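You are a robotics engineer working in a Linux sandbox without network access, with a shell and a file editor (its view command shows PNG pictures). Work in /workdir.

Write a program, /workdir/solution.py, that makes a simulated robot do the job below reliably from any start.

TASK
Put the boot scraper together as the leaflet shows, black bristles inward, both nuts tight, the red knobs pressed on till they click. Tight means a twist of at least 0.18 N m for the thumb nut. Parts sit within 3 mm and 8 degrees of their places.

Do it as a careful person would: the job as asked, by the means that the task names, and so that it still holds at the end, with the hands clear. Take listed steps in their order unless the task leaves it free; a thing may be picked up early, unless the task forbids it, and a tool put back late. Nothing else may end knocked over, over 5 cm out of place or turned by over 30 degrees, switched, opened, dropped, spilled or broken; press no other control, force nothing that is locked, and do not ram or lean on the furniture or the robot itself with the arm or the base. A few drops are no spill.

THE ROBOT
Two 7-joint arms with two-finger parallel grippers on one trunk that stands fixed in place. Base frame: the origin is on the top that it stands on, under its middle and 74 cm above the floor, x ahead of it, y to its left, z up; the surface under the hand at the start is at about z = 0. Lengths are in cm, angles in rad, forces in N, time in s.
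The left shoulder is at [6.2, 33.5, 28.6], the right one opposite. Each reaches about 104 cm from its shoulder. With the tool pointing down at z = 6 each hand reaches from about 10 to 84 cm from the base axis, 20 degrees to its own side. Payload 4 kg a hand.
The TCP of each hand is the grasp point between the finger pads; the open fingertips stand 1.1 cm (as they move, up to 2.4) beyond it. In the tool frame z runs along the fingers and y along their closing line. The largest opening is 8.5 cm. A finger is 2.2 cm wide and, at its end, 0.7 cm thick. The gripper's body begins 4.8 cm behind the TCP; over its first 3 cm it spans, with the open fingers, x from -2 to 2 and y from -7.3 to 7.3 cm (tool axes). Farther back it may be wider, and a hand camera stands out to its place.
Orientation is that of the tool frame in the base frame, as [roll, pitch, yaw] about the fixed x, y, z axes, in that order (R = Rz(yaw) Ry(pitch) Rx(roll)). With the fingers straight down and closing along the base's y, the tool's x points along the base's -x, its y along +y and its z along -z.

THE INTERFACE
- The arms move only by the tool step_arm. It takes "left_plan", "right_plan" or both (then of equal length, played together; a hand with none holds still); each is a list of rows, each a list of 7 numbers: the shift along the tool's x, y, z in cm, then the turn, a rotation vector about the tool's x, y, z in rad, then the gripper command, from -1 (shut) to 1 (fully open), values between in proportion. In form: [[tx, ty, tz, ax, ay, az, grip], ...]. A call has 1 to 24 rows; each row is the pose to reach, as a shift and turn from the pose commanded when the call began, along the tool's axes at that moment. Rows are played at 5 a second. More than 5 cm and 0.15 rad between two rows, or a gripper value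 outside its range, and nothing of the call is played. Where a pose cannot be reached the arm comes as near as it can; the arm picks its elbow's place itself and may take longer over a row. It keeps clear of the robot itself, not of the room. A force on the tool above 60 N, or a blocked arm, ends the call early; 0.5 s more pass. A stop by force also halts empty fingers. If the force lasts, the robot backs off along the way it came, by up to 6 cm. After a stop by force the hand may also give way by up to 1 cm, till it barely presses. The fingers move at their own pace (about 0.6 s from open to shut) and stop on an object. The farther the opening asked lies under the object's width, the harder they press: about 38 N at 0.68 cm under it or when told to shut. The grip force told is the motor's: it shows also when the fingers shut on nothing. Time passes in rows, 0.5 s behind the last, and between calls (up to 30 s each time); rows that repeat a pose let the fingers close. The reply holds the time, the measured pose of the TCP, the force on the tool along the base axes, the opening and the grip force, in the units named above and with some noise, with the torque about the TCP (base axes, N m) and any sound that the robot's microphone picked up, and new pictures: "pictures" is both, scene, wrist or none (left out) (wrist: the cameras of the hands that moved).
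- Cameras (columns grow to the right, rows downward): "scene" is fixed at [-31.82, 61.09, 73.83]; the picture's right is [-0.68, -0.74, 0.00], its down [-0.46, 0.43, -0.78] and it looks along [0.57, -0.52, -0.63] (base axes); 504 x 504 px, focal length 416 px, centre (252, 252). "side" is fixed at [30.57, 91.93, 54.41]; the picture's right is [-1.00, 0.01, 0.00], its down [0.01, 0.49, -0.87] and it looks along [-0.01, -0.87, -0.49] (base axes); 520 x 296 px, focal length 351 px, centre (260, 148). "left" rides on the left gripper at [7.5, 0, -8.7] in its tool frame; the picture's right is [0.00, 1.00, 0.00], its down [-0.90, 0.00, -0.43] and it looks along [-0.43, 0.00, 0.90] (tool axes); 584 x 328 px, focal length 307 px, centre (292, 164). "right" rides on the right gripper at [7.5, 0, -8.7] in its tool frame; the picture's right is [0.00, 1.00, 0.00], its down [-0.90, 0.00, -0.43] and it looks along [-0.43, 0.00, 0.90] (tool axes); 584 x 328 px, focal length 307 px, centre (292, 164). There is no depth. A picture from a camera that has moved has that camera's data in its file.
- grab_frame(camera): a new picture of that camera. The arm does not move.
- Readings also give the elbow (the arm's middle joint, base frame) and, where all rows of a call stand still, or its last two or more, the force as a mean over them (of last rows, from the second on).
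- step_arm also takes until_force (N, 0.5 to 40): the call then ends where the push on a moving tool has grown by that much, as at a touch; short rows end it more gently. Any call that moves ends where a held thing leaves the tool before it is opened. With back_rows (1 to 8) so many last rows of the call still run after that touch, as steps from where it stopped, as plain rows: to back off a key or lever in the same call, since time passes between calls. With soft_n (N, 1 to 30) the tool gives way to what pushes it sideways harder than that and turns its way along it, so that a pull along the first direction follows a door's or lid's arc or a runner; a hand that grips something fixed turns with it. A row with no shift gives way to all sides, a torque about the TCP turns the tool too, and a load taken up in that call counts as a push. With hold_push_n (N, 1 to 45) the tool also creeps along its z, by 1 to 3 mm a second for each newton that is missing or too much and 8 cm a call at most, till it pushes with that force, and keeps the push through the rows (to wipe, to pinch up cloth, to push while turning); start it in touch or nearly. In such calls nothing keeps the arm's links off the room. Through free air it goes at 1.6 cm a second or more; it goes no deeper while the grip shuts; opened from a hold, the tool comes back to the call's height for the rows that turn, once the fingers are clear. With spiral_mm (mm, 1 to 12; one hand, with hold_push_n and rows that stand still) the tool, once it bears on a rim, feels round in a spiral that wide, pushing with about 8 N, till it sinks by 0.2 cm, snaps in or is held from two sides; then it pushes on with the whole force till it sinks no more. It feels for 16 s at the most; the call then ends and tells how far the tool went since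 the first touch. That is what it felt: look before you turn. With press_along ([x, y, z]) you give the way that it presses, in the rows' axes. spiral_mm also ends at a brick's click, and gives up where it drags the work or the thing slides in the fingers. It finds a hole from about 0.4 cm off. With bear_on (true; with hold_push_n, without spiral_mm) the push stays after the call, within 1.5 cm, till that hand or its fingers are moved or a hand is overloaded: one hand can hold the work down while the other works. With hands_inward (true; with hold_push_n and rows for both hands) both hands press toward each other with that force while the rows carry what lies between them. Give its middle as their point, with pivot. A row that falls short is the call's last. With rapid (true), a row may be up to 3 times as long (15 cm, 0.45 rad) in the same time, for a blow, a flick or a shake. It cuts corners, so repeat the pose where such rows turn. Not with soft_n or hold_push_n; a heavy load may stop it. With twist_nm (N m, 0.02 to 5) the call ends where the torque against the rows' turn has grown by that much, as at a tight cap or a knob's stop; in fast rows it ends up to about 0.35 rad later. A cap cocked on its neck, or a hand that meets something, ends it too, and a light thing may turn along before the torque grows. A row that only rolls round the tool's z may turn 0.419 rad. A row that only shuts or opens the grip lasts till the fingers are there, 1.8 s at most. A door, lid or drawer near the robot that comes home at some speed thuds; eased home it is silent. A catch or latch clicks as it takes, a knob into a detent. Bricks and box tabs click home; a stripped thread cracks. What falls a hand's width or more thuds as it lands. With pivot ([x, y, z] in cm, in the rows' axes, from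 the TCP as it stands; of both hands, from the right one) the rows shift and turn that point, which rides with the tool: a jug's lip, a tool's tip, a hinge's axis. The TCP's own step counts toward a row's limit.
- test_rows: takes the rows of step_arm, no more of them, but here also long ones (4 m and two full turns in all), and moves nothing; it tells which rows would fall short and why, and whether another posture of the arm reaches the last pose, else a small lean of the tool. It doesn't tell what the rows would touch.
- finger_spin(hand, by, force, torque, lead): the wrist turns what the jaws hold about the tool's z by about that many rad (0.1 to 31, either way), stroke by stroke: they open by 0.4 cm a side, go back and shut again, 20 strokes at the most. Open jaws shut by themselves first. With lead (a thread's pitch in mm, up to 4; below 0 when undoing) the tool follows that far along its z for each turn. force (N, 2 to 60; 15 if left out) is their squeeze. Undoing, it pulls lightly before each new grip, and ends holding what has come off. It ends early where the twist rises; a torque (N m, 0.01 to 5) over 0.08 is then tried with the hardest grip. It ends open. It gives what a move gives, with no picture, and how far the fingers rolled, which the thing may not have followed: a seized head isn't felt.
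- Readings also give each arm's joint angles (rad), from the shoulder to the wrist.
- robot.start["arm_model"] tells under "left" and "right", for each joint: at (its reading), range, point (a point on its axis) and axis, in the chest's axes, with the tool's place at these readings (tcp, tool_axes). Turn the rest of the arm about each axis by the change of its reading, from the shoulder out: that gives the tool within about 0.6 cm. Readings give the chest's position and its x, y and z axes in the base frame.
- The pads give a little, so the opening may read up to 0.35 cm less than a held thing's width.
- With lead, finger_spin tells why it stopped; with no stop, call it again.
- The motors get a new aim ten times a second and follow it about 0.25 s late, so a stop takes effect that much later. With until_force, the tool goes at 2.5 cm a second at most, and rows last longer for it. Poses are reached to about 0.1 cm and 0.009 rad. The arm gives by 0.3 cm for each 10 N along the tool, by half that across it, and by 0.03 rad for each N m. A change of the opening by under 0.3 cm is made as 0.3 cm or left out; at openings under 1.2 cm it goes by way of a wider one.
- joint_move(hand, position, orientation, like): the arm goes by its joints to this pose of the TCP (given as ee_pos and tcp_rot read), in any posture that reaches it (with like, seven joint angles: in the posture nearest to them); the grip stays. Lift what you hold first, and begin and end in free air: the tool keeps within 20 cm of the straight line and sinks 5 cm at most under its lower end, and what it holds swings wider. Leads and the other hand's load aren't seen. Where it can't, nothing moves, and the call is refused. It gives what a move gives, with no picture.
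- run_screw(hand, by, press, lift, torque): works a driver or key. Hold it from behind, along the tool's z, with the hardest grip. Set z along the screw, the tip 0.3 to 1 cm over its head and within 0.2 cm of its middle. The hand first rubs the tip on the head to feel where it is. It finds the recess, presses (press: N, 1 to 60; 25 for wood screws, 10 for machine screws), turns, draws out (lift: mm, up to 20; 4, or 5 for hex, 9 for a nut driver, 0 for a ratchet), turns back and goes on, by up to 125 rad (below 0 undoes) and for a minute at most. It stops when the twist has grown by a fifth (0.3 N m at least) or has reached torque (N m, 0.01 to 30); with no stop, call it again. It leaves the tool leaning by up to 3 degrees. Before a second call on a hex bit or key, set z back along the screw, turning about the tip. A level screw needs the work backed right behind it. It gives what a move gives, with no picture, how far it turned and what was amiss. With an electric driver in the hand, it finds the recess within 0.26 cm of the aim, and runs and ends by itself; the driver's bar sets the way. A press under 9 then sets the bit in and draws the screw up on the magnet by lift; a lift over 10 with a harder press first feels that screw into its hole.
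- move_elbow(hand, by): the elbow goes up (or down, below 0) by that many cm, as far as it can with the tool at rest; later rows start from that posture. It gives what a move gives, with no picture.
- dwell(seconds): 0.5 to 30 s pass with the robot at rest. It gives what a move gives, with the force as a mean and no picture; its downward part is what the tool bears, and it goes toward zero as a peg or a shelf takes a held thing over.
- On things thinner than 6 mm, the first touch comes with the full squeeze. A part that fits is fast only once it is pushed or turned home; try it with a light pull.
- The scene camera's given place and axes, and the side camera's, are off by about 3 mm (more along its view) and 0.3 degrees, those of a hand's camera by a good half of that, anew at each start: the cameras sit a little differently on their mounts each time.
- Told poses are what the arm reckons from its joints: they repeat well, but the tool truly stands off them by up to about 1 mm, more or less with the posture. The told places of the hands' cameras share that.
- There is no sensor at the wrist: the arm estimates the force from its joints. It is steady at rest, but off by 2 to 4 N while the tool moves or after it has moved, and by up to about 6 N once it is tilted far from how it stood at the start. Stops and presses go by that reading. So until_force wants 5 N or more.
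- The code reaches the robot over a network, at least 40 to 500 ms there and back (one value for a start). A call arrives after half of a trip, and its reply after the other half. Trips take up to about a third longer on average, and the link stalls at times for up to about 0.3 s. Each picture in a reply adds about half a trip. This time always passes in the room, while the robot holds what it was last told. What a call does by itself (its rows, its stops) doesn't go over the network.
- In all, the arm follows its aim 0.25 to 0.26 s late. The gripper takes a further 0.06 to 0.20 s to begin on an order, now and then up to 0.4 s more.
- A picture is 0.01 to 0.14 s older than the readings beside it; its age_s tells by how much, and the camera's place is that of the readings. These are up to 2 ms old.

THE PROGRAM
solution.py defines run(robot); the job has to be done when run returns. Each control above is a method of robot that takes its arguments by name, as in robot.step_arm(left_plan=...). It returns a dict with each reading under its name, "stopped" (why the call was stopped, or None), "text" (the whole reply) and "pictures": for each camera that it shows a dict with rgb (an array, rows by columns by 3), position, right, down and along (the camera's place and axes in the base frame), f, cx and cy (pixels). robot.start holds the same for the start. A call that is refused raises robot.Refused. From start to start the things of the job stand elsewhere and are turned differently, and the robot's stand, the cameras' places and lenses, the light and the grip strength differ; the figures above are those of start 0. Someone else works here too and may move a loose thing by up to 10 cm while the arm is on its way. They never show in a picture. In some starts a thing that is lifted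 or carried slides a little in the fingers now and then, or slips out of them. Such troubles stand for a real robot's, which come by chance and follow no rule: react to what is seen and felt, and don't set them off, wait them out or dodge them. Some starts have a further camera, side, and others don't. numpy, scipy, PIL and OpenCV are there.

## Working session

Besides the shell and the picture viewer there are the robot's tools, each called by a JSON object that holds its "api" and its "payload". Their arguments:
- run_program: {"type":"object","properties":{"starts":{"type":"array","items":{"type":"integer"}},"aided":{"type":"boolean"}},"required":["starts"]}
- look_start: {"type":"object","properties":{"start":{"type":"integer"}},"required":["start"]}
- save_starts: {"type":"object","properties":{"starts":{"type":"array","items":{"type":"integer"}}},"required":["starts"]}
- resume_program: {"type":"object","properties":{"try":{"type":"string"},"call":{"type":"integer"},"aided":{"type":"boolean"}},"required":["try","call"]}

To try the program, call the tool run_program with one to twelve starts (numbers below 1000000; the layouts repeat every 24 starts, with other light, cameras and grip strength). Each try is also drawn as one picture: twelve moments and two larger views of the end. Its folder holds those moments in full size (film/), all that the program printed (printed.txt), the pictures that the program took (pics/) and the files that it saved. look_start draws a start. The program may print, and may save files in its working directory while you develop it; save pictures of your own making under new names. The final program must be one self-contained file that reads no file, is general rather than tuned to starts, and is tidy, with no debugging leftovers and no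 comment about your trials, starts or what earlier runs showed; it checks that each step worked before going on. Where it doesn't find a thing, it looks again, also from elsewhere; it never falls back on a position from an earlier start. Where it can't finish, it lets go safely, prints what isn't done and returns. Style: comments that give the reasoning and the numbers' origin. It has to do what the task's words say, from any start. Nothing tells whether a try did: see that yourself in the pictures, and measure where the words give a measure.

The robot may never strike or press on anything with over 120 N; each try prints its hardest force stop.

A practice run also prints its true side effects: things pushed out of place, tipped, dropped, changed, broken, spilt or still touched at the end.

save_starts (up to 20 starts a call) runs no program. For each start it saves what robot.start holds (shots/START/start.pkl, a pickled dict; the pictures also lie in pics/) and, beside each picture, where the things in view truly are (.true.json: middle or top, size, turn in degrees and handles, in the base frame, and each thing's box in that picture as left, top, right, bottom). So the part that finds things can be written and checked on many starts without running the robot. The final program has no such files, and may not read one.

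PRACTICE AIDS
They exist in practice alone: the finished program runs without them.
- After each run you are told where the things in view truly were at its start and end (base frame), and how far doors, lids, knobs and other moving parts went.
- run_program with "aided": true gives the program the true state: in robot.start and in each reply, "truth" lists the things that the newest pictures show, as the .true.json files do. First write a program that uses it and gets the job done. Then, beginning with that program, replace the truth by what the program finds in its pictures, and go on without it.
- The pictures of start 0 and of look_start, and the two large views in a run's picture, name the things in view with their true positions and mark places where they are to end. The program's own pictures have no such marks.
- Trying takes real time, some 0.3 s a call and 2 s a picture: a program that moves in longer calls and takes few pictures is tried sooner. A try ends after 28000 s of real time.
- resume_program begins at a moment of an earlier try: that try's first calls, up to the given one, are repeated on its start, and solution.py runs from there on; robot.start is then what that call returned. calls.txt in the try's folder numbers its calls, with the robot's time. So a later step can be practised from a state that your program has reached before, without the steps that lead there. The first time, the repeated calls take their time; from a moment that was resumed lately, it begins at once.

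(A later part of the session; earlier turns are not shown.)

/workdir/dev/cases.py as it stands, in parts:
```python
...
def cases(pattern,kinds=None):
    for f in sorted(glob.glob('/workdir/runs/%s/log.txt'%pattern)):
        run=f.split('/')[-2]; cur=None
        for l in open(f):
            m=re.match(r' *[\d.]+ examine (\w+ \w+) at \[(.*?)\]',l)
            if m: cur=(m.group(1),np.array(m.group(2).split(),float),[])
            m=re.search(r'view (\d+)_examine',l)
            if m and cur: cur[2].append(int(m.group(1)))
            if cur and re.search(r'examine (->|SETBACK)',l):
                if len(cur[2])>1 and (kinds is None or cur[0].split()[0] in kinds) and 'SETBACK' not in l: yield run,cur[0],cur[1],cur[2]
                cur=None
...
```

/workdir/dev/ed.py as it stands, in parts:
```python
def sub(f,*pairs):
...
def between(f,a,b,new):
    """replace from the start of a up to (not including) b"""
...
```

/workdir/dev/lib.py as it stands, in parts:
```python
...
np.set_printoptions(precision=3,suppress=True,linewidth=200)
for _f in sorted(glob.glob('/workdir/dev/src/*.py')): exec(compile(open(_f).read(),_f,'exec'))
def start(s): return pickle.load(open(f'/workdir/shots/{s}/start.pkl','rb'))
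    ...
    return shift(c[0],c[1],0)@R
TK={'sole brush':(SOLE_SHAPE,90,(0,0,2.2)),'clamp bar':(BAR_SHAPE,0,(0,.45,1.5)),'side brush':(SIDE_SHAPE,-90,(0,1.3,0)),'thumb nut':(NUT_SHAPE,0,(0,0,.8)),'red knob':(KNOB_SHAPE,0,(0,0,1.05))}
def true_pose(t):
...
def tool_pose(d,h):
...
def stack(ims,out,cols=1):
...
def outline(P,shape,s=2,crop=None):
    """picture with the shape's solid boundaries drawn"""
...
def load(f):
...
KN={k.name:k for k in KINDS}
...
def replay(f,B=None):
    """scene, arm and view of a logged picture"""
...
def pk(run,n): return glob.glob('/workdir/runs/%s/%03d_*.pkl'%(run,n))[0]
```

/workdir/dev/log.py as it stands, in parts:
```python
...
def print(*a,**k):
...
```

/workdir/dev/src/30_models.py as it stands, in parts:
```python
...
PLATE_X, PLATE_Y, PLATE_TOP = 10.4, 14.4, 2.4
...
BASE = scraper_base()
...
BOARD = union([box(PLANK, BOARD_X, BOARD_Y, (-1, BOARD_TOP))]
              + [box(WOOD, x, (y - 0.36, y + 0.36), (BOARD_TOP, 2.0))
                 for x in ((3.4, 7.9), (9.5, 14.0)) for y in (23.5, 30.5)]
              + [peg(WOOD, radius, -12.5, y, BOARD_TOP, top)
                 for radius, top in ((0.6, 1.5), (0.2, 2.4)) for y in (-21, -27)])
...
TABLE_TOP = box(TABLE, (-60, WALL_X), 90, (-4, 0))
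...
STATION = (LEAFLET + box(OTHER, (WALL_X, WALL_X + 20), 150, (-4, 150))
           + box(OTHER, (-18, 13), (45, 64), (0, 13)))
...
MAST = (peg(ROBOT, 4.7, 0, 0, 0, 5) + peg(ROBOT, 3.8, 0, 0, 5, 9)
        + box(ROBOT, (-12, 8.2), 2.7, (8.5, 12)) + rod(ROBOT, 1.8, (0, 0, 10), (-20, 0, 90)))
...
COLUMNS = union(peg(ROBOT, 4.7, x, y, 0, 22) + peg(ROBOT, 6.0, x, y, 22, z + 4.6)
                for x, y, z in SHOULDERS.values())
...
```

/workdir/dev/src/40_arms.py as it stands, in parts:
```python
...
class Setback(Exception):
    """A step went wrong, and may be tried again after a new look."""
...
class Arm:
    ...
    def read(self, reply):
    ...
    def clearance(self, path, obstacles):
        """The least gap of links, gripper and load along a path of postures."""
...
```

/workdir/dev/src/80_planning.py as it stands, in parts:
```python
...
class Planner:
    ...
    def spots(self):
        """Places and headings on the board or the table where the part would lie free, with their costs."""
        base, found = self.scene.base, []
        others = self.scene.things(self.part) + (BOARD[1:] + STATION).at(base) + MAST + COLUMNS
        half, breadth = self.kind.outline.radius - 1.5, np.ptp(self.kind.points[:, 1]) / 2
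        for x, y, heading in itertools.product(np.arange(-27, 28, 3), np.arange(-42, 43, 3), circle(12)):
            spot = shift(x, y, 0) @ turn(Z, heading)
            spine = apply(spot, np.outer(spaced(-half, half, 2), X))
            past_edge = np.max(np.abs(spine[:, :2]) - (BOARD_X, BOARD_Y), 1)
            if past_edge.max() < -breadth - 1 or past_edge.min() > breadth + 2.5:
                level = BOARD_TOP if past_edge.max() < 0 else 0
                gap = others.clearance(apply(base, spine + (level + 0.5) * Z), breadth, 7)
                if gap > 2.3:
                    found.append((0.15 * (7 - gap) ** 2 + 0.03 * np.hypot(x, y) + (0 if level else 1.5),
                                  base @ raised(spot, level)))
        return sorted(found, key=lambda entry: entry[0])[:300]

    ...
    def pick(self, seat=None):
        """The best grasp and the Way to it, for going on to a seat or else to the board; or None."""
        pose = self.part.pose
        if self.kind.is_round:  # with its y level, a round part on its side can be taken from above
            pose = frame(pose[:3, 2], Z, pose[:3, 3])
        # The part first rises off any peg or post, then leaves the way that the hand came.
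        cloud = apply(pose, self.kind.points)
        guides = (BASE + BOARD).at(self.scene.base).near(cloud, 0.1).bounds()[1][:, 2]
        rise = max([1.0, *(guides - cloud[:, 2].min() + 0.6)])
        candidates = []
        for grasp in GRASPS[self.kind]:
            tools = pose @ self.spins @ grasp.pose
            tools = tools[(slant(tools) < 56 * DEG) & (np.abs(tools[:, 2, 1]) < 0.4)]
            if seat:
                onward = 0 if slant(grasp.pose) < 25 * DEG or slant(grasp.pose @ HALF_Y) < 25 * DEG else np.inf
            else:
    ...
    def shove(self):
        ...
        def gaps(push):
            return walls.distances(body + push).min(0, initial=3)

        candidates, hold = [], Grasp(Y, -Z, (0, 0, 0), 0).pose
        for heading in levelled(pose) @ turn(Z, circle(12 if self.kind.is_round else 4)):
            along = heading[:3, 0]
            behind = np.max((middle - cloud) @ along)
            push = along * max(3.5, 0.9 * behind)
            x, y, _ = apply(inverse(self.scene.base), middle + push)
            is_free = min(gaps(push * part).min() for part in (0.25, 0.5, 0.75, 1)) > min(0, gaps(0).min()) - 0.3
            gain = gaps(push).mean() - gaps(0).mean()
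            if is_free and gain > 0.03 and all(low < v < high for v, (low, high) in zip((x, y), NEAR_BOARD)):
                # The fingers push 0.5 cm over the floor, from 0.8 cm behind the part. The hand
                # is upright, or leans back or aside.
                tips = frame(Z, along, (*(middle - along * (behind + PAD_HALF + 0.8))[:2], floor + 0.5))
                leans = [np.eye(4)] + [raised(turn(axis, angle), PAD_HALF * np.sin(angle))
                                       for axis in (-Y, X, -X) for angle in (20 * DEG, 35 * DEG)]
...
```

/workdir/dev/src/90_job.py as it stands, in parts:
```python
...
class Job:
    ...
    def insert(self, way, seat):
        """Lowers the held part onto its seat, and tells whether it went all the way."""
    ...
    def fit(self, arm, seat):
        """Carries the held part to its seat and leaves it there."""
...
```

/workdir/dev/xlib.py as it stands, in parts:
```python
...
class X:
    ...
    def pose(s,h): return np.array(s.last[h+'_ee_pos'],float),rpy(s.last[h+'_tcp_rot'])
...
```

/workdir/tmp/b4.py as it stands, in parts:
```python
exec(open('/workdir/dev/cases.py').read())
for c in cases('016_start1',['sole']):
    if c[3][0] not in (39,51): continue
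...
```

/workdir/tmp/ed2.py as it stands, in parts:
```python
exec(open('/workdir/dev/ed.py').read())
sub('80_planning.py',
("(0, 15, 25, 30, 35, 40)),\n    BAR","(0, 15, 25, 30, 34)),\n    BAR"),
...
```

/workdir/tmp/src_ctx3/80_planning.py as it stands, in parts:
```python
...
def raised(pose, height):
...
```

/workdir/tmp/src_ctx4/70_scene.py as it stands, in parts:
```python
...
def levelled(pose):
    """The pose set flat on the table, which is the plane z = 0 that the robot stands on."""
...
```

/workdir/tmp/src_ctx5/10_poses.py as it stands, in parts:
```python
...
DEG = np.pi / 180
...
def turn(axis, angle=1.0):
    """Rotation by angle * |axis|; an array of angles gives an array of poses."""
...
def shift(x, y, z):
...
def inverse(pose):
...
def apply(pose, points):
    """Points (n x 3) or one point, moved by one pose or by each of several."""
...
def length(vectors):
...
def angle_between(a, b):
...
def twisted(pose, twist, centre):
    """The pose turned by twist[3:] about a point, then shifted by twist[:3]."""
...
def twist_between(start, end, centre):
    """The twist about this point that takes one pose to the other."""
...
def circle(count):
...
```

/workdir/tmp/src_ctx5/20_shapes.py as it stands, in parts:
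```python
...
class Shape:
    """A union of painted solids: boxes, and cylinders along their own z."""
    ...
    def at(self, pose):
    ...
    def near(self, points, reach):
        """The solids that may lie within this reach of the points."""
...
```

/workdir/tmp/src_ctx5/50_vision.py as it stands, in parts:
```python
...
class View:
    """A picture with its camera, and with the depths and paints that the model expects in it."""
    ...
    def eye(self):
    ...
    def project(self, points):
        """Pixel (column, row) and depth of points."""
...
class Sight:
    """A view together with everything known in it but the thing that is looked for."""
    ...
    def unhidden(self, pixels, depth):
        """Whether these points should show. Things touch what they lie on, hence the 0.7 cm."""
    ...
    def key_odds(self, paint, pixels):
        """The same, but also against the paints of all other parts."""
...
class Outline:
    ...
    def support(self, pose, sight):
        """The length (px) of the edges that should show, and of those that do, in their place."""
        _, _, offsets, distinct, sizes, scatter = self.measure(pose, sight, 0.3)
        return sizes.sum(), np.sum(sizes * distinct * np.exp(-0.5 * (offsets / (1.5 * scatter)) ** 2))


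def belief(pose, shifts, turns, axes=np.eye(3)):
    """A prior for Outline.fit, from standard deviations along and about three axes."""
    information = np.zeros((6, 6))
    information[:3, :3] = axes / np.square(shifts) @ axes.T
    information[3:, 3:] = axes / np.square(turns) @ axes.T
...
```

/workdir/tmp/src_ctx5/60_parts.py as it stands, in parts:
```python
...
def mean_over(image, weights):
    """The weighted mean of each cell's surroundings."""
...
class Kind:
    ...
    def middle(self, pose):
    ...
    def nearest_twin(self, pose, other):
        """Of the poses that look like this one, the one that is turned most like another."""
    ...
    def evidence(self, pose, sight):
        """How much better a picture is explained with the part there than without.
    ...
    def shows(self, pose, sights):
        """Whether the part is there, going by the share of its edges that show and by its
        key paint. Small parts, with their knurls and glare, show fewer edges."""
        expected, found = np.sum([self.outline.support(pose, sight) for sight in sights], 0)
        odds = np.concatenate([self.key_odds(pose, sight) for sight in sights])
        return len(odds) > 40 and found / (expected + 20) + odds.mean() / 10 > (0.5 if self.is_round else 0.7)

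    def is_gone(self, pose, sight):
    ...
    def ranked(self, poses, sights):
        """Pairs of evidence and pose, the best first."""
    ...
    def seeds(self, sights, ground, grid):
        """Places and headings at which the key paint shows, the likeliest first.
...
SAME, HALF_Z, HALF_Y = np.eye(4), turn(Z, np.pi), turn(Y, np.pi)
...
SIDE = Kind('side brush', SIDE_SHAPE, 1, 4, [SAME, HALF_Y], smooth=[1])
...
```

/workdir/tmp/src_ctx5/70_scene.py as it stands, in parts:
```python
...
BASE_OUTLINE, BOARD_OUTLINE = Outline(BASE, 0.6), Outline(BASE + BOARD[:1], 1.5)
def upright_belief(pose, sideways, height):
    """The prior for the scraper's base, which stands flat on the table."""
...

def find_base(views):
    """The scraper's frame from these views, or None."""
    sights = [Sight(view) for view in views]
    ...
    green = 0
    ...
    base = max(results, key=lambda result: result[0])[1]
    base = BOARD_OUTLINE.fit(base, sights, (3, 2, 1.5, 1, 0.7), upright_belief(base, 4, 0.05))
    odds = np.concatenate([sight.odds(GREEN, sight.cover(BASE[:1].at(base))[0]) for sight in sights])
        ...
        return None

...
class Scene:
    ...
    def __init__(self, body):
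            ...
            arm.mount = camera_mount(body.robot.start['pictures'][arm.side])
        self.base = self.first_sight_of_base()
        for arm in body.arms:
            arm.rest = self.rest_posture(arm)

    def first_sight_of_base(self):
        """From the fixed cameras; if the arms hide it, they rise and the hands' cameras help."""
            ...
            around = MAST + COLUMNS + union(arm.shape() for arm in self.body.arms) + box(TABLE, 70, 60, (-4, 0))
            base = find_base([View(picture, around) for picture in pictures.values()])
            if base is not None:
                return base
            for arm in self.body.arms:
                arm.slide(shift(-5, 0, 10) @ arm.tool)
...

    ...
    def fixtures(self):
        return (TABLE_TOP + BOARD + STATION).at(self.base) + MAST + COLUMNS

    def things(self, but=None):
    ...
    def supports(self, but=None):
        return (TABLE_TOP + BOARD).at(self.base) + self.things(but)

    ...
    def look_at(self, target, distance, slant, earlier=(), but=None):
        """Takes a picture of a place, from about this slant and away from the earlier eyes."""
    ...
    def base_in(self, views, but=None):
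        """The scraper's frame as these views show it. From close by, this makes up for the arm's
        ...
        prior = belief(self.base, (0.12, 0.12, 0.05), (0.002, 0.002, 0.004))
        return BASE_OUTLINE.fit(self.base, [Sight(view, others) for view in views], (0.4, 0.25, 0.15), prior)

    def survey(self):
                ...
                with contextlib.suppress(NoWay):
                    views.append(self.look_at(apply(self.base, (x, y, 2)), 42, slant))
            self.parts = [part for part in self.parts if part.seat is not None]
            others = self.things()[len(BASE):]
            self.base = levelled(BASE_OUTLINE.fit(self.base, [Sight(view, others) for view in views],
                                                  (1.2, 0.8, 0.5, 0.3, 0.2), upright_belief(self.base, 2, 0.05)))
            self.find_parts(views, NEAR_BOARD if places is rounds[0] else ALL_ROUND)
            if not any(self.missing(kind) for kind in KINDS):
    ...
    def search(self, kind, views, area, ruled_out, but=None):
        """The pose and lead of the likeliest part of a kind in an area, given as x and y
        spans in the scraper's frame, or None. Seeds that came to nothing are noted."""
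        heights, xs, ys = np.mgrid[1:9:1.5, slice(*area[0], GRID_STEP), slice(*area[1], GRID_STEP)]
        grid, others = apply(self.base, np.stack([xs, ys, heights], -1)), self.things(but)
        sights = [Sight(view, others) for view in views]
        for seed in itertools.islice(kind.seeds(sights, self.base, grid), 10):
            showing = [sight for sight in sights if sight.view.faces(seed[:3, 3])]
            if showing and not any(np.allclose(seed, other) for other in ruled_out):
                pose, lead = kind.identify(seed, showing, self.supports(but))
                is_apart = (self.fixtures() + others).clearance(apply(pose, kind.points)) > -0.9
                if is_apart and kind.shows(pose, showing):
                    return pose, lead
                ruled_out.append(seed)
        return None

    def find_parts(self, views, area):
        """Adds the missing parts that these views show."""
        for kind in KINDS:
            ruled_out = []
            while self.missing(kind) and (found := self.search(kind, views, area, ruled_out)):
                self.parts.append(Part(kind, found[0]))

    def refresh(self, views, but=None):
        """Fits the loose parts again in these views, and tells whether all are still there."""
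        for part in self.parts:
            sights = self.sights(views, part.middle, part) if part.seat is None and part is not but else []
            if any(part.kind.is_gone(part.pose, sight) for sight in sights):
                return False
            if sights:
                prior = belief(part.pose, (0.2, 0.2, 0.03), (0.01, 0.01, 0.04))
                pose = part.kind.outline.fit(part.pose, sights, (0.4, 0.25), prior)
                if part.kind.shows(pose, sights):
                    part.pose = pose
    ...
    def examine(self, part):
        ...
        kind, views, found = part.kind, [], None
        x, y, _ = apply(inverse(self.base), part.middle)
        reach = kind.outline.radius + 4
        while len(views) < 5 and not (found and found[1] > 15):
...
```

```bash
cd /workdir; export OMP_NUM_THREADS=1; awk '$1>=415 && $1<=470' runs/016_start1/log.txt | cut -c1-190 | grep -v "joint " | head -40; python3 - <<'E'
import sys; sys.path.insert(0,'/workdir/dev')
from lib import *
ims=[]
for n in (87,88,89,90):
    P,sc,arm,v=replay(pk('016_start1',n))
    print([ (t['centre'],t['tilt'],t['yaw'],t.get('size')) for t in P['truth'] if t['name']=='sole brush'])
    ims.append(Image.fromarray(P['rgb']))
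stack(ims,'/workdir/tmp/o.png',2)
E
```

```text
 415.4       step_ l 5 {'until_force': 8.0} [55.97 -0.34  5.77] F [0.4 0.  1.5] Mz 0.32 gap 3.19 stopped in row 5 (left hand): the force on the tool changed by as much as was asked; the comm
 416.9       step_ l 5 {'hold_push_n': 10} [56.05 -0.32  5.78] F [-4.1  0.  10.4] Mz 0.56 gap 3.19 
 416.9    insert -> True off [ 0.15 -0.09  0.18] cpu 0.7
 418.6       step_ l 2 {} [56.05 -0.29  5.77] F [-0.8 -1.4 -0.4] Mz 0.44 gap 3.79 
 421.5       step_ l 7 {'until_force': 20} [55.98 -0.29 11.14] F [-0.2 -0.4 -0.4] Mz -0.16 gap 3.79 
 421.5     view 071_fit
 427.1     view 072_confirm
 427.1    base_in -> [ 0.09 -0.06 -0.12  0.03  0.1   0.03] cpu 0.1
 427.1    confirm [ 0.08 -0.03  0.54 -3.79 -0.21  0.22] True 2
 433.8     view 073_confirm
 433.8    base_in -> [ 0.09 -0.05 -0.1   0.08  0.15  0.04] cpu 0.1
 433.8    confirm [ 0.03 -0.04  0.55 -4.02  0.49 -0.11] True 3
 438.0     view 074_confirm
 438.0    base_in -> [ 0.09 -0.05 -0.1   0.08  0.17  0.02] cpu 0.1
 438.0    confirm [ 0.05 -0.06  0.54 -4.02  0.24  0.05] True 4
 438.0    confirm -> False sole brush err [-0.22  0.14 -0.5 ] tilt 0/4 cpu 1.3
 438.0    fit SETBACK a sole brush doesn't sit in its place
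 438.0    move SETBACK a sole brush doesn't sit in its place
 438.0 PRINT Setback: a sole brush doesn't sit in its place.
 440.5     view 075_confirm
 444.0     view 076_confirm
 444.0    base_in -> [ 0.1  -0.06 -0.08 -0.05  0.13  0.04] cpu 0.1
 444.0    confirm [ 0.01 -0.    0.08 -0.26  0.26  0.08] True 2
 444.0    confirm -> True sole brush err [-0.12  0.04 -0.  ] tilt 0/0 cpu 0.4
 445.9     view 077_confirm
 449.3     view 078_confirm
 449.3    base_in -> [ 0.09 -0.07 -0.12 -0.01  0.15 -0.11] cpu 0.1
 449.3    confirm [ 0.03 -0.03  0.07  0.01  0.97 -0.08] True 2
 449.3    confirm -> True sole brush err [-0.22  0.05 -0.  ] tilt 0/0 cpu 0.5
 449.3 survey 
 454.0     view 079_survey
 455.7     view 080_survey
 458.9     view 081_survey
 461.8     view 082_survey
 463.7     view 083_survey
[([51.0, -4.0, 4.6], 0, -180.0, [3.2, 14.9, 4.4]), ([46.1, -4.0, 4.6], 0, 0.0, [3.2, 14.9, 4.4]), ([56.1, -4.1, 5.1], 4, 0.0, [3.2, 14.9, 4.4])]
[([51.0, -4.0, 4.6], 0, -180.0, [3.2, 14.9, 4.4]), ([46.1, -4.0, 4.6], 0, 0.0, [3.2, 14.9, 4.4]), ([56.1, -4.1, 5.1], 4, 0.0, [3.2, 14.9, 4.4])]
[([51.0, -4.0, 4.6], 0, -180.0, [3.2, 14.9, 4.4]), ([46.1, -4.0, 4.6], 0, 0.0, [3.2, 14.9, 4.4]), ([56.1, -4.1, 5.1], 4, 0.0, [3.2, 14.9, 4.4])]
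[([51.0, -4.0, 4.6], 0, -180.0, [3.2, 14.9, 4.4]), ([46.1, -4.0, 4.6], 0, 0.0, [3.2, 14.9, 4.4]), ([56.0, -4.0, 13.0], 4, 0.0, [3.2, 14.9, 4.4])]
```

View /workdir/tmp/o.png

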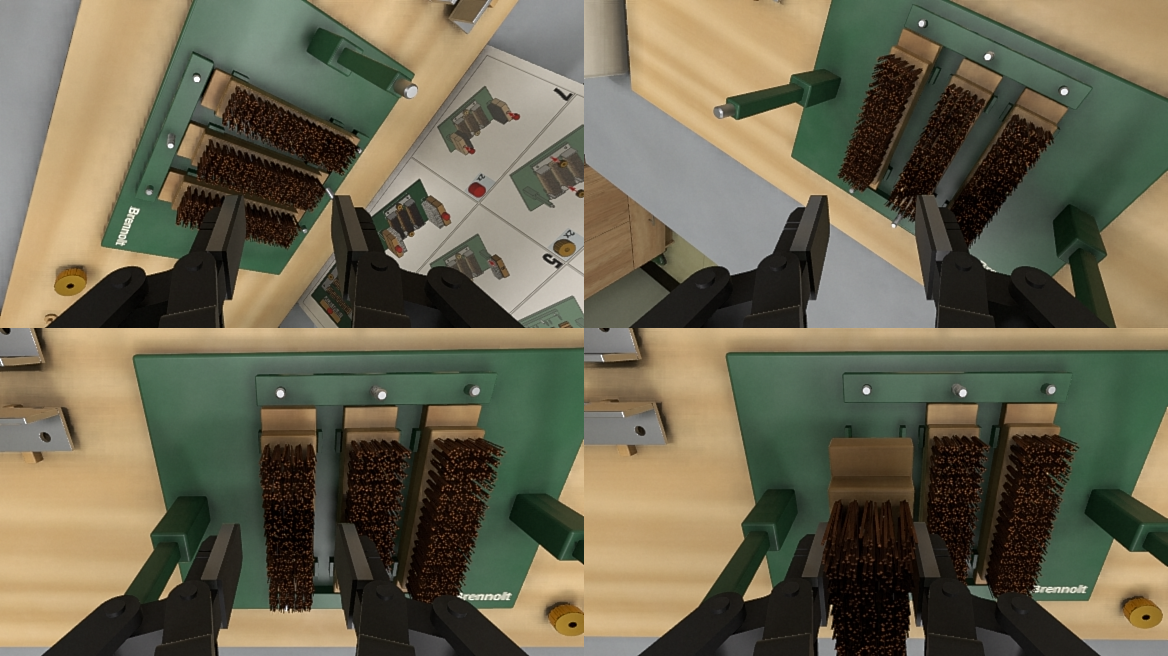

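```bash
cd /workdir; export OMP_NUM_THREADS=1; cat > tmp/h1.py <<'E'
import sys; sys.path.insert(0,'/workdir/dev')
from lib import *
def belief2(pose,shifts,turns,axes,lever):
    J=np.eye(6); J[:3,3:]=np.cross(np.eye(3),lever)   # r x w
    return pose,J.T@belief(pose,shifts,turns,axes)[1]@J
def err(P,kind,pose):
    T=[t for t in P['truth'] if t['name']==kind.name]
    c=apply(pose,TK[kind.name][2]); t=min(T,key=lambda t:length(c-t['centre'])); return c-t['centre'],angle_between(pose[:3,2],Z)/DEG,t['tilt']
cases=[]
for run in sys.argv[1:]:
  for f in sorted(glob.glob('/workdir/runs/%s/*_hand.pkl'%run)):
    P=load(f); held=[p for p in P['parts'] if p[3]]
    if not held or P['truth'] is None: continue
    kind=KN[held[0][0]]
    if kind.is_round or not [t for t in P['truth'] if t['name']==kind.name]: continue
    exp=tool_pose(P['read'],P['side'])@inverse(P['first']); e,a,b=err(P,kind,exp)
    if kind is SIDE: a=min(a,180-a); b=min(b,180-b)
    if length(e)>0.33 or abs(a-b)>2.5: cases.append(f)
for f in cases:
    P,sc,arm,view=replay(f); part=arm.part; kind=part.kind
    sight,axes,pads=Sight(view,sc.things(part)),arm.tool[:3,:3],apply(arm.tool,1.5*Z); expected=arm.tool@inverse(P['first'])
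    def rep(tag,pose):
        e,a,b=err(P,kind,pose); t=twist_between(expected,kind.nearest_twin(pose,expected),pads)
        print('   %-8s ev %4.0f err %s tilt %.0f/%d  pads shift %s pitch %.1f'%(tag,kind.evidence(pose,sight),(e@axes).round(2),a,b,(t[:3]@axes).round(2)[::2],(t[3:]@axes)[1]/DEG))
    print(P['name'],kind.name); rep('expect',expected)
    rep('steady',kind.outline.fit(expected,[sight],(0.3,0.2,0.15),belief(expected,(0.08,0.03,0.05),(0.01,0.015,0.01),axes)))
    hyp=[twisted(expected,np.r_[axes@(x,0,z),axes[:,1]*pitch],pads) for x,z,pitch in itertools.product((-0.7,0,0.7),(0,0.7),(-0.25,0,0.25))]
    rep('old',kind.ranked((kind.outline.fit(p,[sight],(0.7,0.45,0.3,0.2,0.15),belief(p,(1,0.05,1),(0.02,0.3,0.03),axes)) for p in hyp),[sight])[0][1])
    lever=kind.middle(expected)-pads
    for s in (0.05,0.15):
        hp=[twisted(expected,np.r_[0,0,0,axes[:,1]*pitch],pads) for pitch in (-.3,-.2,-.1,0,.1,.2,.3)]
        rep('piv%.2f'%s,kind.ranked((kind.outline.fit(p,[sight],(0.45,0.3,0.2,0.15),belief2(p,(s,0.03,s),(0.01,0.2,0.01),axes,lever)) for p in hp),[sight])[0][1])
E
python3 tmp/h1.py 016_start22 016_start5 016_start1 016_start4 016_start6 016_start0 '014_*' 015_start0 2>&1 | cut -c1-130 | head -150
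```

```text
016_start22/041_hand sole brush
   expect   ev 1655 err [ 0.03 -0.02 -0.08] tilt 0/3  pads shift [-0. -0.] pitch 0.0
   steady   ev 1753 err [ 0.03 -0.02 -0.13] tilt 2/3  pads shift [ 0.02 -0.17] pitch 2.1
   old      ev 1747 err [ 0.05 -0.02 -0.21] tilt 2/3  pads shift [ 0.04 -0.23] pitch 1.9
   piv0.05  ev 1736 err [ 0.   -0.02  0.01] tilt 3/3  pads shift [ 0.   -0.07] pitch 3.0
   piv0.15  ev 1757 err [ 0.03 -0.01 -0.13] tilt 2/3  pads shift [ 0.03 -0.17] pitch 2.2
016_start22/051_hand sole brush
   expect   ev 1232 err [-0.12 -0.02  0.56] tilt 4/8  pads shift [ 0. -0.] pitch 0.0
   steady   ev 1304 err [-0.18 -0.02  0.55] tilt 3/8  pads shift [-0.13  0.24] pitch -4.8
   old      ev 1433 err [ 0.56 -0.04 -1.17] tilt 17/8  pads shift [ 0.28 -0.76] pitch -19.7
   piv0.05  ev 1393 err [ 0.21 -0.02 -0.28] tilt 12/8  pads shift [ 0.05 -0.09] pitch -15.0
   piv0.15  ev 1411 err [ 0.41 -0.04 -0.81] tilt 15/8  pads shift [ 0.17 -0.48] pitch -18.0
016_start22/052_hand sole brush
   expect   ev 1305 err [-0.03  0.02  0.59] tilt 5/6  pads shift [-0.  0.] pitch -0.0
   steady   ev 1334 err [-0.12  0.03  0.6 ] tilt 1/6  pads shift [-0.14  0.2 ] pitch -3.6
   old      ev 1495 err [ 0.59  0.02 -1.05] tilt 14/6  pads shift [ 0.22 -0.69] pitch -19.2
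   piv0.05  ev 1436 err [ 0.29  0.02 -0.27] tilt 11/6  pads shift [ 0.02 -0.09] pitch -15.3
   piv0.15  ev 1472 err [ 0.35  0.01 -0.49] tilt 11/6  pads shift [ 0.08 -0.31] pitch -15.4
016_start22/053_hand sole brush
   expect   ev 1456 err [ 0.57  0.02 -1.07] tilt 14/6  pads shift [-0.  0.] pitch 0.0
   steady   ev 1480 err [ 0.6   0.02 -1.07] tilt 15/6  pads shift [0.03 0.  ] pitch -0.1
   old      ev 1485 err [ 0.79  0.02 -1.48] tilt 17/6  pads shift [ 0.12 -0.31] pitch -2.3
   piv0.05  ev 1479 err [ 0.59  0.01 -1.04] tilt 14/6  pads shift [0.02 0.03] pitch 0.0
   piv0.15  ev 1479 err [ 0.6   0.01 -1.07] tilt 15/6  pads shift [0.03 0.01] pitch -0.1
016_start22/078_hand sole brush
   expect   ev 1698 err [ 0.13 -0.01 -0.47] tilt 1/4  pads shift [0. 0.] pitch 0.0
   steady   ev 1719 err [ 0.1  -0.01 -0.44] tilt 1/4  pads shift [-0.03  0.02] pitch 0.2
   old      ev 1735 err [ 0.06  0.01 -0.27] tilt 2/4  pads shift [-0.06  0.14] pitch 1.2
   piv0.05  ev 1720 err [ 0.1   0.01 -0.41] tilt 2/4  pads shift [-0.03  0.04] pitch 0.6
   piv0.15  ev 1733 err [ 0.07  0.   -0.3 ] tilt 2/4  pads shift [-0.05  0.12] pitch 1.1
016_start22/086_hand sole brush
   expect   ev 1696 err [-0.66 -0.02  1.53] tilt 0/18  pads shift [0. 0.] pitch 0.0
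   steady   ev 1765 err [-0.56 -0.02  1.51] tilt 2/18  pads shift [ 0.1  -0.08] pitch 1.1
   old      ev 2820 err [ 0.02 -0.06 -0.58] tilt 14/18  pads shift [ 0.55 -2.79] pitch 13.3
   piv0.05  ev 1843 err [-0.61 -0.01  2.01] tilt 11/18  pads shift [-0.04 -0.07] pitch 10.6
   piv0.15  ev 2000 err [-0.44 -0.04  2.01] tilt 19/18  pads shift [ 0.01 -0.45] pitch 18.5
016_start22/135_hand sole brush
   expect   ev  607 err [-1.09  0.07 -2.49] tilt 1/1  pads shift [ 0. -0.] pitch -0.0
   steady   ev  639 err [-1.03  0.11 -2.47] tilt 1/1  pads shift [ 0.06 -0.  ] pitch 0.3
   old      ev 1312 err [-0.46  0.05 -0.59] tilt 2/1  pads shift [0.65 2.01] pitch -1.9
   piv0.05  ev  720 err [-1.1   0.07 -2.81] tilt 6/1  pads shift [0.05 0.01] pitch -5.8
   piv0.15  ev  729 err [-1.48  0.06 -2.64] tilt 13/1  pads shift [-0.3  0.6] pitch -13.2
016_start22/211_hand sole brush
   expect   ev 1316 err [-0.41  0.08 -0.91] tilt 1/0  pads shift [-0.  0.] pitch 0.0
   steady   ev 1300 err [-0.53  0.06 -0.83] tilt 2/0  pads shift [-0.1   0.17] pitch -1.6
   old      ev 1823 err [-0.01  0.06 -0.23] tilt 2/0  pads shift [0.43 0.8 ] pitch -2.1
   piv0.05  ev 1649 err [-0.14  0.05 -1.31] tilt 9/0  pads shift [0.35 0.14] pitch -9.5
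   piv0.15  ev 1731 err [-0.04  0.07 -0.63] tilt 4/0  pads shift [0.41 0.49] pitch -3.8
016_start5/017_hand sole brush
   expect   ev 1357 err [-0.3   0.04 -0.5 ] tilt 6/3  pads shift [ 0. -0.] pitch -0.0
   steady   ev 1389 err [-0.43  0.04 -0.43] tilt 5/3  pads shift [-0.09  0.24] pitch -3.0
   old      ev 1796 err [-0.07  0.05 -0.31] tilt 6/3  pads shift [0.29 0.51] pitch -5.6
   piv0.05  ev 1769 err [-0.05  0.07 -0.79] tilt 9/3  pads shift [0.33 0.2 ] pitch -8.4
   piv0.15  ev 1795 err [-0.07  0.07 -0.41] tilt 7/3  pads shift [0.3  0.44] pitch -6.2
016_start5/018_hand sole brush
   expect   ev 1916 err [-0.08  0.02 -0.53] tilt 0/7  pads shift [ 0. -0.] pitch -0.0
   steady   ev 1980 err [-0.07  0.02 -0.54] tilt 2/7  pads shift [-0.02 -0.1 ] pitch 1.8
   old      ev 1950 err [0.01 0.02 0.01] tilt 7/7  pads shift [-0.06  0.15] pitch 7.6
   piv0.05  ev 1970 err [ 0.    0.02 -0.2 ] tilt 6/7  pads shift [-0.04  0.  ] pitch 6.3
   piv0.15  ev 1981 err [-0.05  0.01 -0.35] tilt 3/7  pads shift [-0.03 -0.01] pitch 3.6
016_start5/019_hand sole brush
   expect   ev 1857 err [-0.16  0.06 -0.5 ] tilt 2/5  pads shift [ 0. -0.] pitch -0.0
   steady   ev 1913 err [-0.1   0.08 -0.5 ] tilt 0/5  pads shift [ 0.03 -0.1 ] pitch 1.9
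   old      ev 1906 err [-0.06  0.08 -0.2 ] tilt 3/5  pads shift [0.01 0.06] pitch 4.7
   piv0.05  ev 1917 err [-0.07  0.07 -0.3 ] tilt 2/5  pads shift [0.02 0.01] pitch 3.8
   piv0.15  ev 1909 err [-0.06  0.07 -0.23] tilt 3/5  pads shift [0.02 0.04] pitch 4.4
016_start1/009_hand sole brush
   expect   ev 1543 err [ 0.09 -0.09 -0.32] tilt 4/1  pads shift [ 0. -0.] pitch -0.0
   steady   ev 1582 err [ 0.11 -0.05 -0.3 ] tilt 3/1  pads shift [0.02 0.02] pitch 0.0
   old      ev 1581 err [ 0.09 -0.04 -0.2 ] tilt 3/1  pads shift [0.   0.09] pitch 0.6
   piv0.05  ev 1583 err [ 0.11 -0.02 -0.29] tilt 3/1  pads shift [0.02 0.03] pitch 0.2
   piv0.15  ev 1583 err [ 0.12 -0.02 -0.35] tilt 4/1  pads shift [ 0.03 -0.01] pitch -0.3
016_start1/027_hand sole brush
   expect   ev 1717 err [ 0.1  -0.03 -0.34] tilt 3/0  pads shift [-0.  0.] pitch 0.0
   steady   ev 1741 err [ 0.04 -0.02 -0.33] tilt 4/0  pads shift [-0.05  0.07] pitch -0.9
   old      ev 1747 err [ 0.02 -0.01 -0.38] tilt 4/0  pads shift [-0.07  0.05] pitch -1.5
   piv0.05  ev 1746 err [ 0.06 -0.01 -0.34] tilt 3/0  pads shift [-0.04  0.03] pitch -0.4
   piv0.15  ev 1760 err [ 0.02 -0.01 -0.39] tilt 4/0  pads shift [-0.06  0.05] pitch -1.6
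016_start1/090_hand sole brush
   expect   ev 1680 err [ 0.17 -0.05 -0.63] tilt 1/4  pads shift [ 0. -0.] pitch -0.0
   steady   ev 1716 err [ 0.22 -0.05 -0.57] tilt 1/4  pads shift [0.05 0.02] pitch 0.7
   old      ev 1727 err [ 0.16 -0.05 -0.29] tilt 2/4  pads shift [0.01 0.2 ] pitch 2.5
   piv0.05  ev 1720 err [ 0.2  -0.05 -0.48] tilt 1/4  pads shift [0.04 0.07] pitch 1.4
   piv0.15  ev 1732 err [ 0.17 -0.05 -0.35] tilt 1/4  pads shift [0.02 0.16] pitch 2.2
016_start1/091_hand sole brush
   expect   ev 1676 err [ 0.17 -0.01 -0.62] tilt 1/4  pads shift [-0.  0.] pitch -0.0
   steady   ev 1690 err [ 0.19 -0.02 -0.56] tilt 0/4  pads shift [0.03 0.04] pitch 0.4
   old      ev 1698 err [ 0.12  0.   -0.23] tilt 2/4  pads shift [-0.02  0.26] pitch 2.6
   piv0.05  ev 1678 err [ 0.18 -0.02 -0.48] tilt 1/4  pads shift [0.02 0.08] pitch 1.1
   piv0.15  ev 1701 err [ 0.13 -0.01 -0.29] tilt 2/4  pads shift [-0.01  0.22] pitch 2.2
016_start1/092_hand sole brush
   expect   ev 1685 err [ 0.14  0.01 -0.57] tilt 0/4  pads shift [0. 0.] pitch -0.0
   steady   ev 1695 err [ 0.17  0.01 -0.51] tilt 0/4  pads shift [0.04 0.04] pitch 0.4
   old      ev 1723 err [ 0.1   0.   -0.19] tilt 2/4  pads shift [-0.01  0.26] pitch 2.4
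   piv0.05  ev 1696 err [ 0.15  0.   -0.43] tilt 1/4  pads shift [0.03 0.09] pitch 1.1
   piv0.15  ev 1715 err [ 0.11  0.   -0.24] tilt 2/4  pads shift [-0.    0.22] pitch 2.0
016_start1/106_hand clamp bar
   expect   ev 1943 err [ 0.09 -0.   -0.53] tilt 2/6  pads shift [0. 0.] pitch -0.0
   steady   ev 2288 err [ 0.19 -0.01 -0.42] tilt 2/6  pads shift [ 0.18 -0.04] pitch 0.0
   old      ev 2449 err [ 0.06 -0.01  0.07] tilt 7/6  pads shift [-0.03  0.43] pitch -5.8
   piv0.05  ev 2435 err [ 0.11 -0.01  0.  ] tilt 8/6  pads shift [0.06 0.31] pitch -6.1
   piv0.15  ev 2456 err [0.07 0.   0.04] tilt 7/6  pads shift [-0.    0.38] pitch -5.5
016_start1/107_hand clamp bar
   expect   ev 2157 err [ 0.05 -0.02 -0.61] tilt 2/5  pads shift [-0. -0.] pitch 0.0
   steady   ev 2679 err [ 0.17 -0.03 -0.46] tilt 0/5  pads shift [0.18 0.02] pitch 0.1
   old      ev 2963 err [ 0.01 -0.04  0.04] tilt 6/5  pads shift [-0.05  0.52] pitch -5.5
   piv0.05  ev 2947 err [ 0.07 -0.03 -0.05] tilt 6/5  pads shift [0.06 0.37] pitch -6.2
   piv0.15  ev 2962 err [ 0.01 -0.04  0.03] tilt 6/5  pads shift [-0.04  0.51] pitch -5.6
016_start0/009_hand sole brush
   expect   ev 1108 err [-1.3  -0.05 -0.08] tilt 2/1  pads shift [0. 0.] pitch -0.0
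   steady   ev 1167 err [-1.17 -0.04 -0.19] tilt 1/1  pads shift [ 0.15 -0.24] pitch 2.5
   old      ev 1583 err [ 0.43 -0.02 -3.27] tilt 35/1  pads shift [ 0.89 -1.67] pitch -32.5
   piv0.05  ev 1274 err [-0.97 -0.08 -0.85] tilt 17/1  pads shift [ 0.06 -0.03] pitch -14.6
   piv0.15  ev 1344 err [-0.42 -0.05 -1.23] tilt 29/1  pads shift [0.25 0.15] pitch -27.0
016_start0/034_hand sole brush
   expect   ev 2122 err [ 0.33  0.06 -0.21] tilt 92/92  pads shift [0. 0.] pitch 0.0
   steady   ev 2255 err [ 0.2   0.05 -0.22] tilt 92/92  pads shift [ 0.18 -0.12] pitch -3.4
   old      ev 2310 err [-0.11  0.    0.07] tilt 92/92  pads shift [-0.08  0.15] pitch -3.9
   piv0.05  ev 2305 err [-0.02  0.02 -0.06] tilt 92/92  pads shift [0.09 0.  ] pitch -4.8
   piv0.15  ev 2301 err [-0.05  0.01  0.01] tilt 92/92  pads shift [0.04 0.07] pitch -4.5
```

```bash
cd /workdir; export OMP_NUM_THREADS=1; cat > tmp/h2.py <<'E'
import sys; sys.path.insert(0,'/workdir/dev')
from lib import *
import re
rows=[]
for run in sys.argv[1:]:
    L=open('/workdir/runs/%s/log.txt'%run).read().split('\n'); last=None; out=[]
    for l in L:
        m=re.search(r'view (\d+)_(\w+)',l)
        if m: last=(int(m.group(1)),m.group(2))
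        if 'base_in' in l and last[1]!='confirm':
            P,sc,arm,view=replay(pk(run,last[0])); but=arm.part
            others=sc.things(but)[len(BASE):]+(but.shape if but else Shape()); sight=Sight(view,others)
            r=[]
            for d in ((0,0,0),(0.9,0.7,0),(3,-2,0)):
                sc.base=shift(*d)@P['B']; pose=sc.base_in([view],but)
                e,f=BASE_OUTLINE.support(pose,sight); r.append('%.2f'%(f/(e+20)))
            out.append('%d:%s/%d'%(last[0],','.join(r),e))
    print(run,' '.join(out))
E
python3 tmp/h2.py 016_start4 016_start1 016_start22 016_start6
```

```text
016_start4 10:0.52,0.13,0.29/2898 11:0.56,0.16,0.23/2162 18:0.54,0.17,0.12/3266 19:0.61,0.17,0.10/3138 26:0.70,0.10,0.10/1721 27:0.73,0.09,0.18/1743 34:0.61,0.16,0.12/3652 35:0.62,0.29,0.12/3529 42:0.58,0.17,0.11/1114 43:0.57,0.25,0.14/761 50:0.58,0.13,0.15/1616 51:0.53,0.15,0.09/1430 54:0.64,0.17,0.10/1992 73:0.62,0.19,0.14/920 74:0.51,0.15,0.13/888 77:0.64,0.12,0.12/910 84:0.70,0.24,0.25/285 85:0.62,0.26,0.25/215 92:0.59,0.23,0.39/424 93:0.64,0.26,0.33/362 112:0.63,0.36,0.35/188 113:0.58,0.32,0.36/166 120:0.72,0.33,0.35/1367 121:0.68,0.30,0.38/1311 128:0.54,0.41,0.36/487 129:0.50,0.34,0.33/437 132:0.65,0.16,0.32/430 139:0.51,0.20,0.23/595 140:0.58,0.28,0.19/550 143:0.56,0.21,0.18/720
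016_start1 10:0.59,0.08,0.09/3420 11:0.55,0.07,0.10/3477 61:0.64,0.11,0.14/2427 62:0.62,0.14,0.13/2265 69:0.58,0.12,0.05/3557 70:0.53,0.14,0.18/3546 91:0.56,0.11,0.09/2783 92:0.54,0.08,0.14/2507 99:0.59,0.20,0.19/2529 100:0.64,0.12,0.20/2150 107:0.50,0.20,0.15/1396 108:0.48,0.22,0.17/1011 115:0.58,0.09,0.19/1849 116:0.51,0.11,0.12/1560 119:0.63,0.11,0.16/1907 127:0.58,0.09,0.17/3071 134:0.58,0.10,0.11/1175 135:0.54,0.14,0.10/1041 138:0.48,0.18,0.08/1300 145:0.62,0.10,0.15/1070 146:0.61,0.12,0.16/966 153:0.72,0.25,0.08/1039 154:0.69,0.26,0.08/1033 161:0.69,0.14,0.13/1585 162:0.74,0.17,0.12/1625 176:0.60,0.23,0.17/955 177:0.62,0.22,0.16/968 184:0.66,0.13,0.15/1772 185:0.69,0.11,0.14/1705 188:0.52,0.23,0.12/1989 193:0.52,0.24,0.16/1015 194:0.55,0.28,0.18/1066 197:0.54,0.21,0.17/1504
016_start22 10:0.59,0.17,0.10/2639 11:0.55,0.20,0.20/2869 33:0.59,0.24,0.21/2604 34:0.56,0.27,0.22/2376 41:0.58,0.28,0.18/2657 42:0.56,0.28,0.21/2591 49:0.12,0.12,0.10/1972 50:0.13,0.10,0.12/1861 52:0.14,0.13,0.12/2381 99:0.64,0.15,0.09/3140 100:0.61,0.13,0.14/3092 120:0.62,0.13,0.09/2448 121:0.62,0.13,0.11/2408
016_start6 21:0.60,0.17,0.14/3205 22:0.55,0.12,0.14/3157 29:0.63,0.13,0.14/2641 30:0.56,0.11,0.16/2523 37:0.66,0.17,0.17/1957 38:0.69,0.16,0.22/1976 45:0.71,0.19,0.12/3640 46:0.69,0.16,0.12/3639 53:0.51,0.20,0.13/1240 54:0.52,0.21,0.06/980 65:0.62,0.14,0.10/3532 66:0.68,0.11,0.10/3477 69:0.63,0.15,0.10/3449 76:0.57,0.22,0.02/789 77:0.60,0.09,0.01/836 80:0.54,0.16,0.07/955 87:0.69,0.27,0.30/1561 88:0.67,0.27,0.33/1470 95:0.64,0.37,0.27/438 96:0.62,0.22,0.26/368 103:0.60,0.36,0.33/222 104:0.60,0.36,0.19/149 111:0.58,0.24,0.17/791 112:0.57,0.28,0.21/957 119:0.73,0.24,0.36/708 120:0.73,0.23,0.42/688 123:0.58,0.27,0.25/478 128:0.69,0.16,0.09/853 129:0.65,0.22,0.06/803 132:0.60,0.21,0.18/687
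```

```bash
cd /workdir; export OMP_NUM_THREADS=1; cat > tmp/ed3.py <<'E'
exec(open('/workdir/dev/ed.py').read())
between('70_scene.py','def find_base(views):','    base = BOARD_OUTLINE.fit(','''def green_plate(sights):
    """Roughly where the base's plate lies: a green rectangle with a 4 cm border that isn't green."""
    grid = np.moveaxis(np.mgrid[0:100, -80:80, PLATE_TOP:PLATE_TOP + 0.5], 0, -1)[:, :, 0]
    green = 0
    for sight in sights:
        pixels, depth = sight.view.project(grid)
        odds = np.minimum(sight.view.odds(GREEN, OTHER, pixels), sight.view.odds(GREEN, ROBOT, pixels))
        green += np.clip(odds, -1, 1) * sight.unhidden(pixels, depth)
    cells, results = np.moveaxis(np.mgrid[-23:24, -23:24], 0, -1), []
    for heading in circle(72)[:36]:
        out = (np.abs(cells @ turn(Z, heading)[:2, :2]) - (PLATE_X, PLATE_Y)).max(-1)
        merit = mean_over(green, np.select([out < 0, out < 4], [1.0, -0.5]))
        x, y, _ = grid.reshape(-1, 3)[merit.argmax()]
        results.append((merit.max(), shift(x, y, 0) @ turn(Z, heading)))
    return max(results, key=lambda result: result[0])[1]


def find_board(views):
    """The board's frame from these views, or None. At first the base stands in its middle."""
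    sights = [Sight(view) for view in views]
    base = green_plate(sights)
''')
sub('70_scene.py',
("""        self.base = self.first_sight_of_base()
""","""        self.board = self.base = self.first_sight_of_board()
"""),
("def first_sight_of_base(self):","def first_sight_of_board(self):"),
("""            base = find_base([View(picture, around) for picture in pictures.values()])
            if base is not None:
                return base
""","""            board = find_board([View(picture, around) for picture in pictures.values()])
            if board is not None:
                return board
"""),
("return (TABLE_TOP + BOARD + STATION).at(self.base) + MAST","return (TABLE_TOP + BOARD + STATION).at(self.board) + MAST"),
("return (TABLE_TOP + BOARD).at(self.base) + self.things(but)","return (TABLE_TOP + BOARD).at(self.board) + self.things(but)"),
("views.append(self.look_at(apply(self.base, (x, y, 2)), 42, slant))","views.append(self.look_at(apply(self.board, (x, y, 2)), 42, slant))"),
("""            others = self.things()[len(BASE):]
            self.base = levelled(BASE_OUTLINE.fit(self.base, [Sight(view, others) for view in views],
                                                  (1.2, 0.8, 0.5, 0.3, 0.2), upright_belief(self.base, 2, 0.05)))
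""","""            self.find_base(views)
"""),
("spans in the scraper's frame, or None.","spans in the board's frame, or None."),
("apply(self.base, np.stack([xs, ys, heights], -1))","apply(self.board, np.stack([xs, ys, heights], -1))"),
("kind.seeds(sights, self.base, grid)","kind.seeds(sights, self.board, grid)"),
("        x, y, _ = apply(inverse(self.base), part.middle)\n","        x, y, _ = apply(inverse(self.board), part.middle)\n"),
("""        return BASE_OUTLINE.fit(self.base, [Sight(view, others) for view in views], (0.4, 0.25, 0.15), prior)
""",'''        sights = [Sight(view, others) for view in views]
        base = BASE_OUTLINE.fit(self.base, sights, (0.4, 0.25, 0.15), prior)
        if BASE_OUTLINE.share(base, sights) < 0.3:
            raise Setback("the scraper isn't where it was")
        return base

    def find_base(self, views):
        """Finds the scraper's base anew. If it has been moved, the parts on it have gone along."""
        seated = self.things()[len(BASE):].at(inverse(self.base))

        def fitted(guess):
            sights = [Sight(view, seated.at(guess)) for view in views]
            pose = BASE_OUTLINE.fit(guess, sights, (1.5, 1.2, 0.8, 0.5, 0.3, 0.2), upright_belief(guess, 2, 0.05))
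            return BASE_OUTLINE.share(pose, sights), levelled(pose)

        share, base = fitted(self.base)
        if share < 0.3:
            plate = green_plate([Sight(view) for view in views])
            plate = plate if plate[:3, 0] @ self.base[:3, 0] > 0 else plate @ HALF_Z
            guesses = [plate @ shift(x, y, 0) for x, y in itertools.product((-1.5, 0, 1.5), repeat=2)]
            share, base = max([(share, base), *map(fitted, guesses)], key=lambda result: result[0])
        # While the base stands where it stood, it tells the board's place better than the board itself.
        if length((base - self.board)[:3, 3]) < 1.5 and not self.parts:
            self.board = base
        for part in self.parts:
            part.pose = base @ inverse(self.base) @ part.pose
        self.base = base
'''))
sub('50_vision.py',('''        return sizes.sum(), np.sum(sizes * distinct * np.exp(-0.5 * (offsets / (1.5 * scatter)) ** 2))
''','''        return sizes.sum(), np.sum(sizes * distinct * np.exp(-0.5 * (offsets / (1.5 * scatter)) ** 2))

    def share(self, pose, sights):
        """The share of the edges that show in their place: over a half for a true pose, a fifth by chance."""
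        expected, found = np.sum([self.support(pose, sight) for sight in sights], 0)
        return found / (expected + 20)
'''))
sub('60_parts.py',("""        expected, found = np.sum([self.outline.support(pose, sight) for sight in sights], 0)
        odds = np.concatenate([self.key_odds(pose, sight) for sight in sights])
        return len(odds) > 40 and found / (expected + 20) + odds.mean() / 10 > (0.5 if self.is_round else 0.7)
""","""        odds = np.concatenate([self.key_odds(pose, sight) for sight in sights])
        return len(odds) > 40 and self.outline.share(pose, sights) + odds.mean() / 10 > (0.5 if self.is_round else 0.7)
"""))
sub('80_planning.py',
("""        base, found = self.scene.base, []
        others = self.scene.things(self.part) + (BOARD[1:] + STATION).at(base) + MAST + COLUMNS""",
"""        board, found = self.scene.board, []
        others = self.scene.things(self.part) + (BOARD[1:] + STATION).at(board) + MAST + COLUMNS"""),
("others.clearance(apply(base, spine","others.clearance(apply(board, spine"),
("base @ raised(spot, level)","board @ raised(spot, level)"),
("guides = (BASE + BOARD).at(self.scene.base).near(cloud, 0.1)","guides = (BASE.at(self.scene.base) + BOARD.at(self.scene.board)).near(cloud, 0.1)"),
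("apply(inverse(self.scene.base), middle + push)","apply(inverse(self.scene.board), middle + push)"))
E
python3 tmp/ed3.py; grep -n "find_base\|first_sight_of_base" -r dev/*.py tmp/*.py | head
```

```text
tmp/ed3.py:2:between('70_scene.py','def find_base(views):','    base = BOARD_OUTLINE.fit(','''def green_plate(sights):
tmp/ed3.py:25:("""        self.base = self.first_sight_of_base()
tmp/ed3.py:28:("def first_sight_of_base(self):","def first_sight_of_board(self):"),
tmp/ed3.py:29:("""            base = find_base([View(picture, around) for picture in pictures.values()])
tmp/ed3.py:42:""","""            self.find_base(views)
tmp/ed3.py:55:    def find_base(self, views):
tmp/t11.py:9:        b=find_base([V[k] for k in keys])
```

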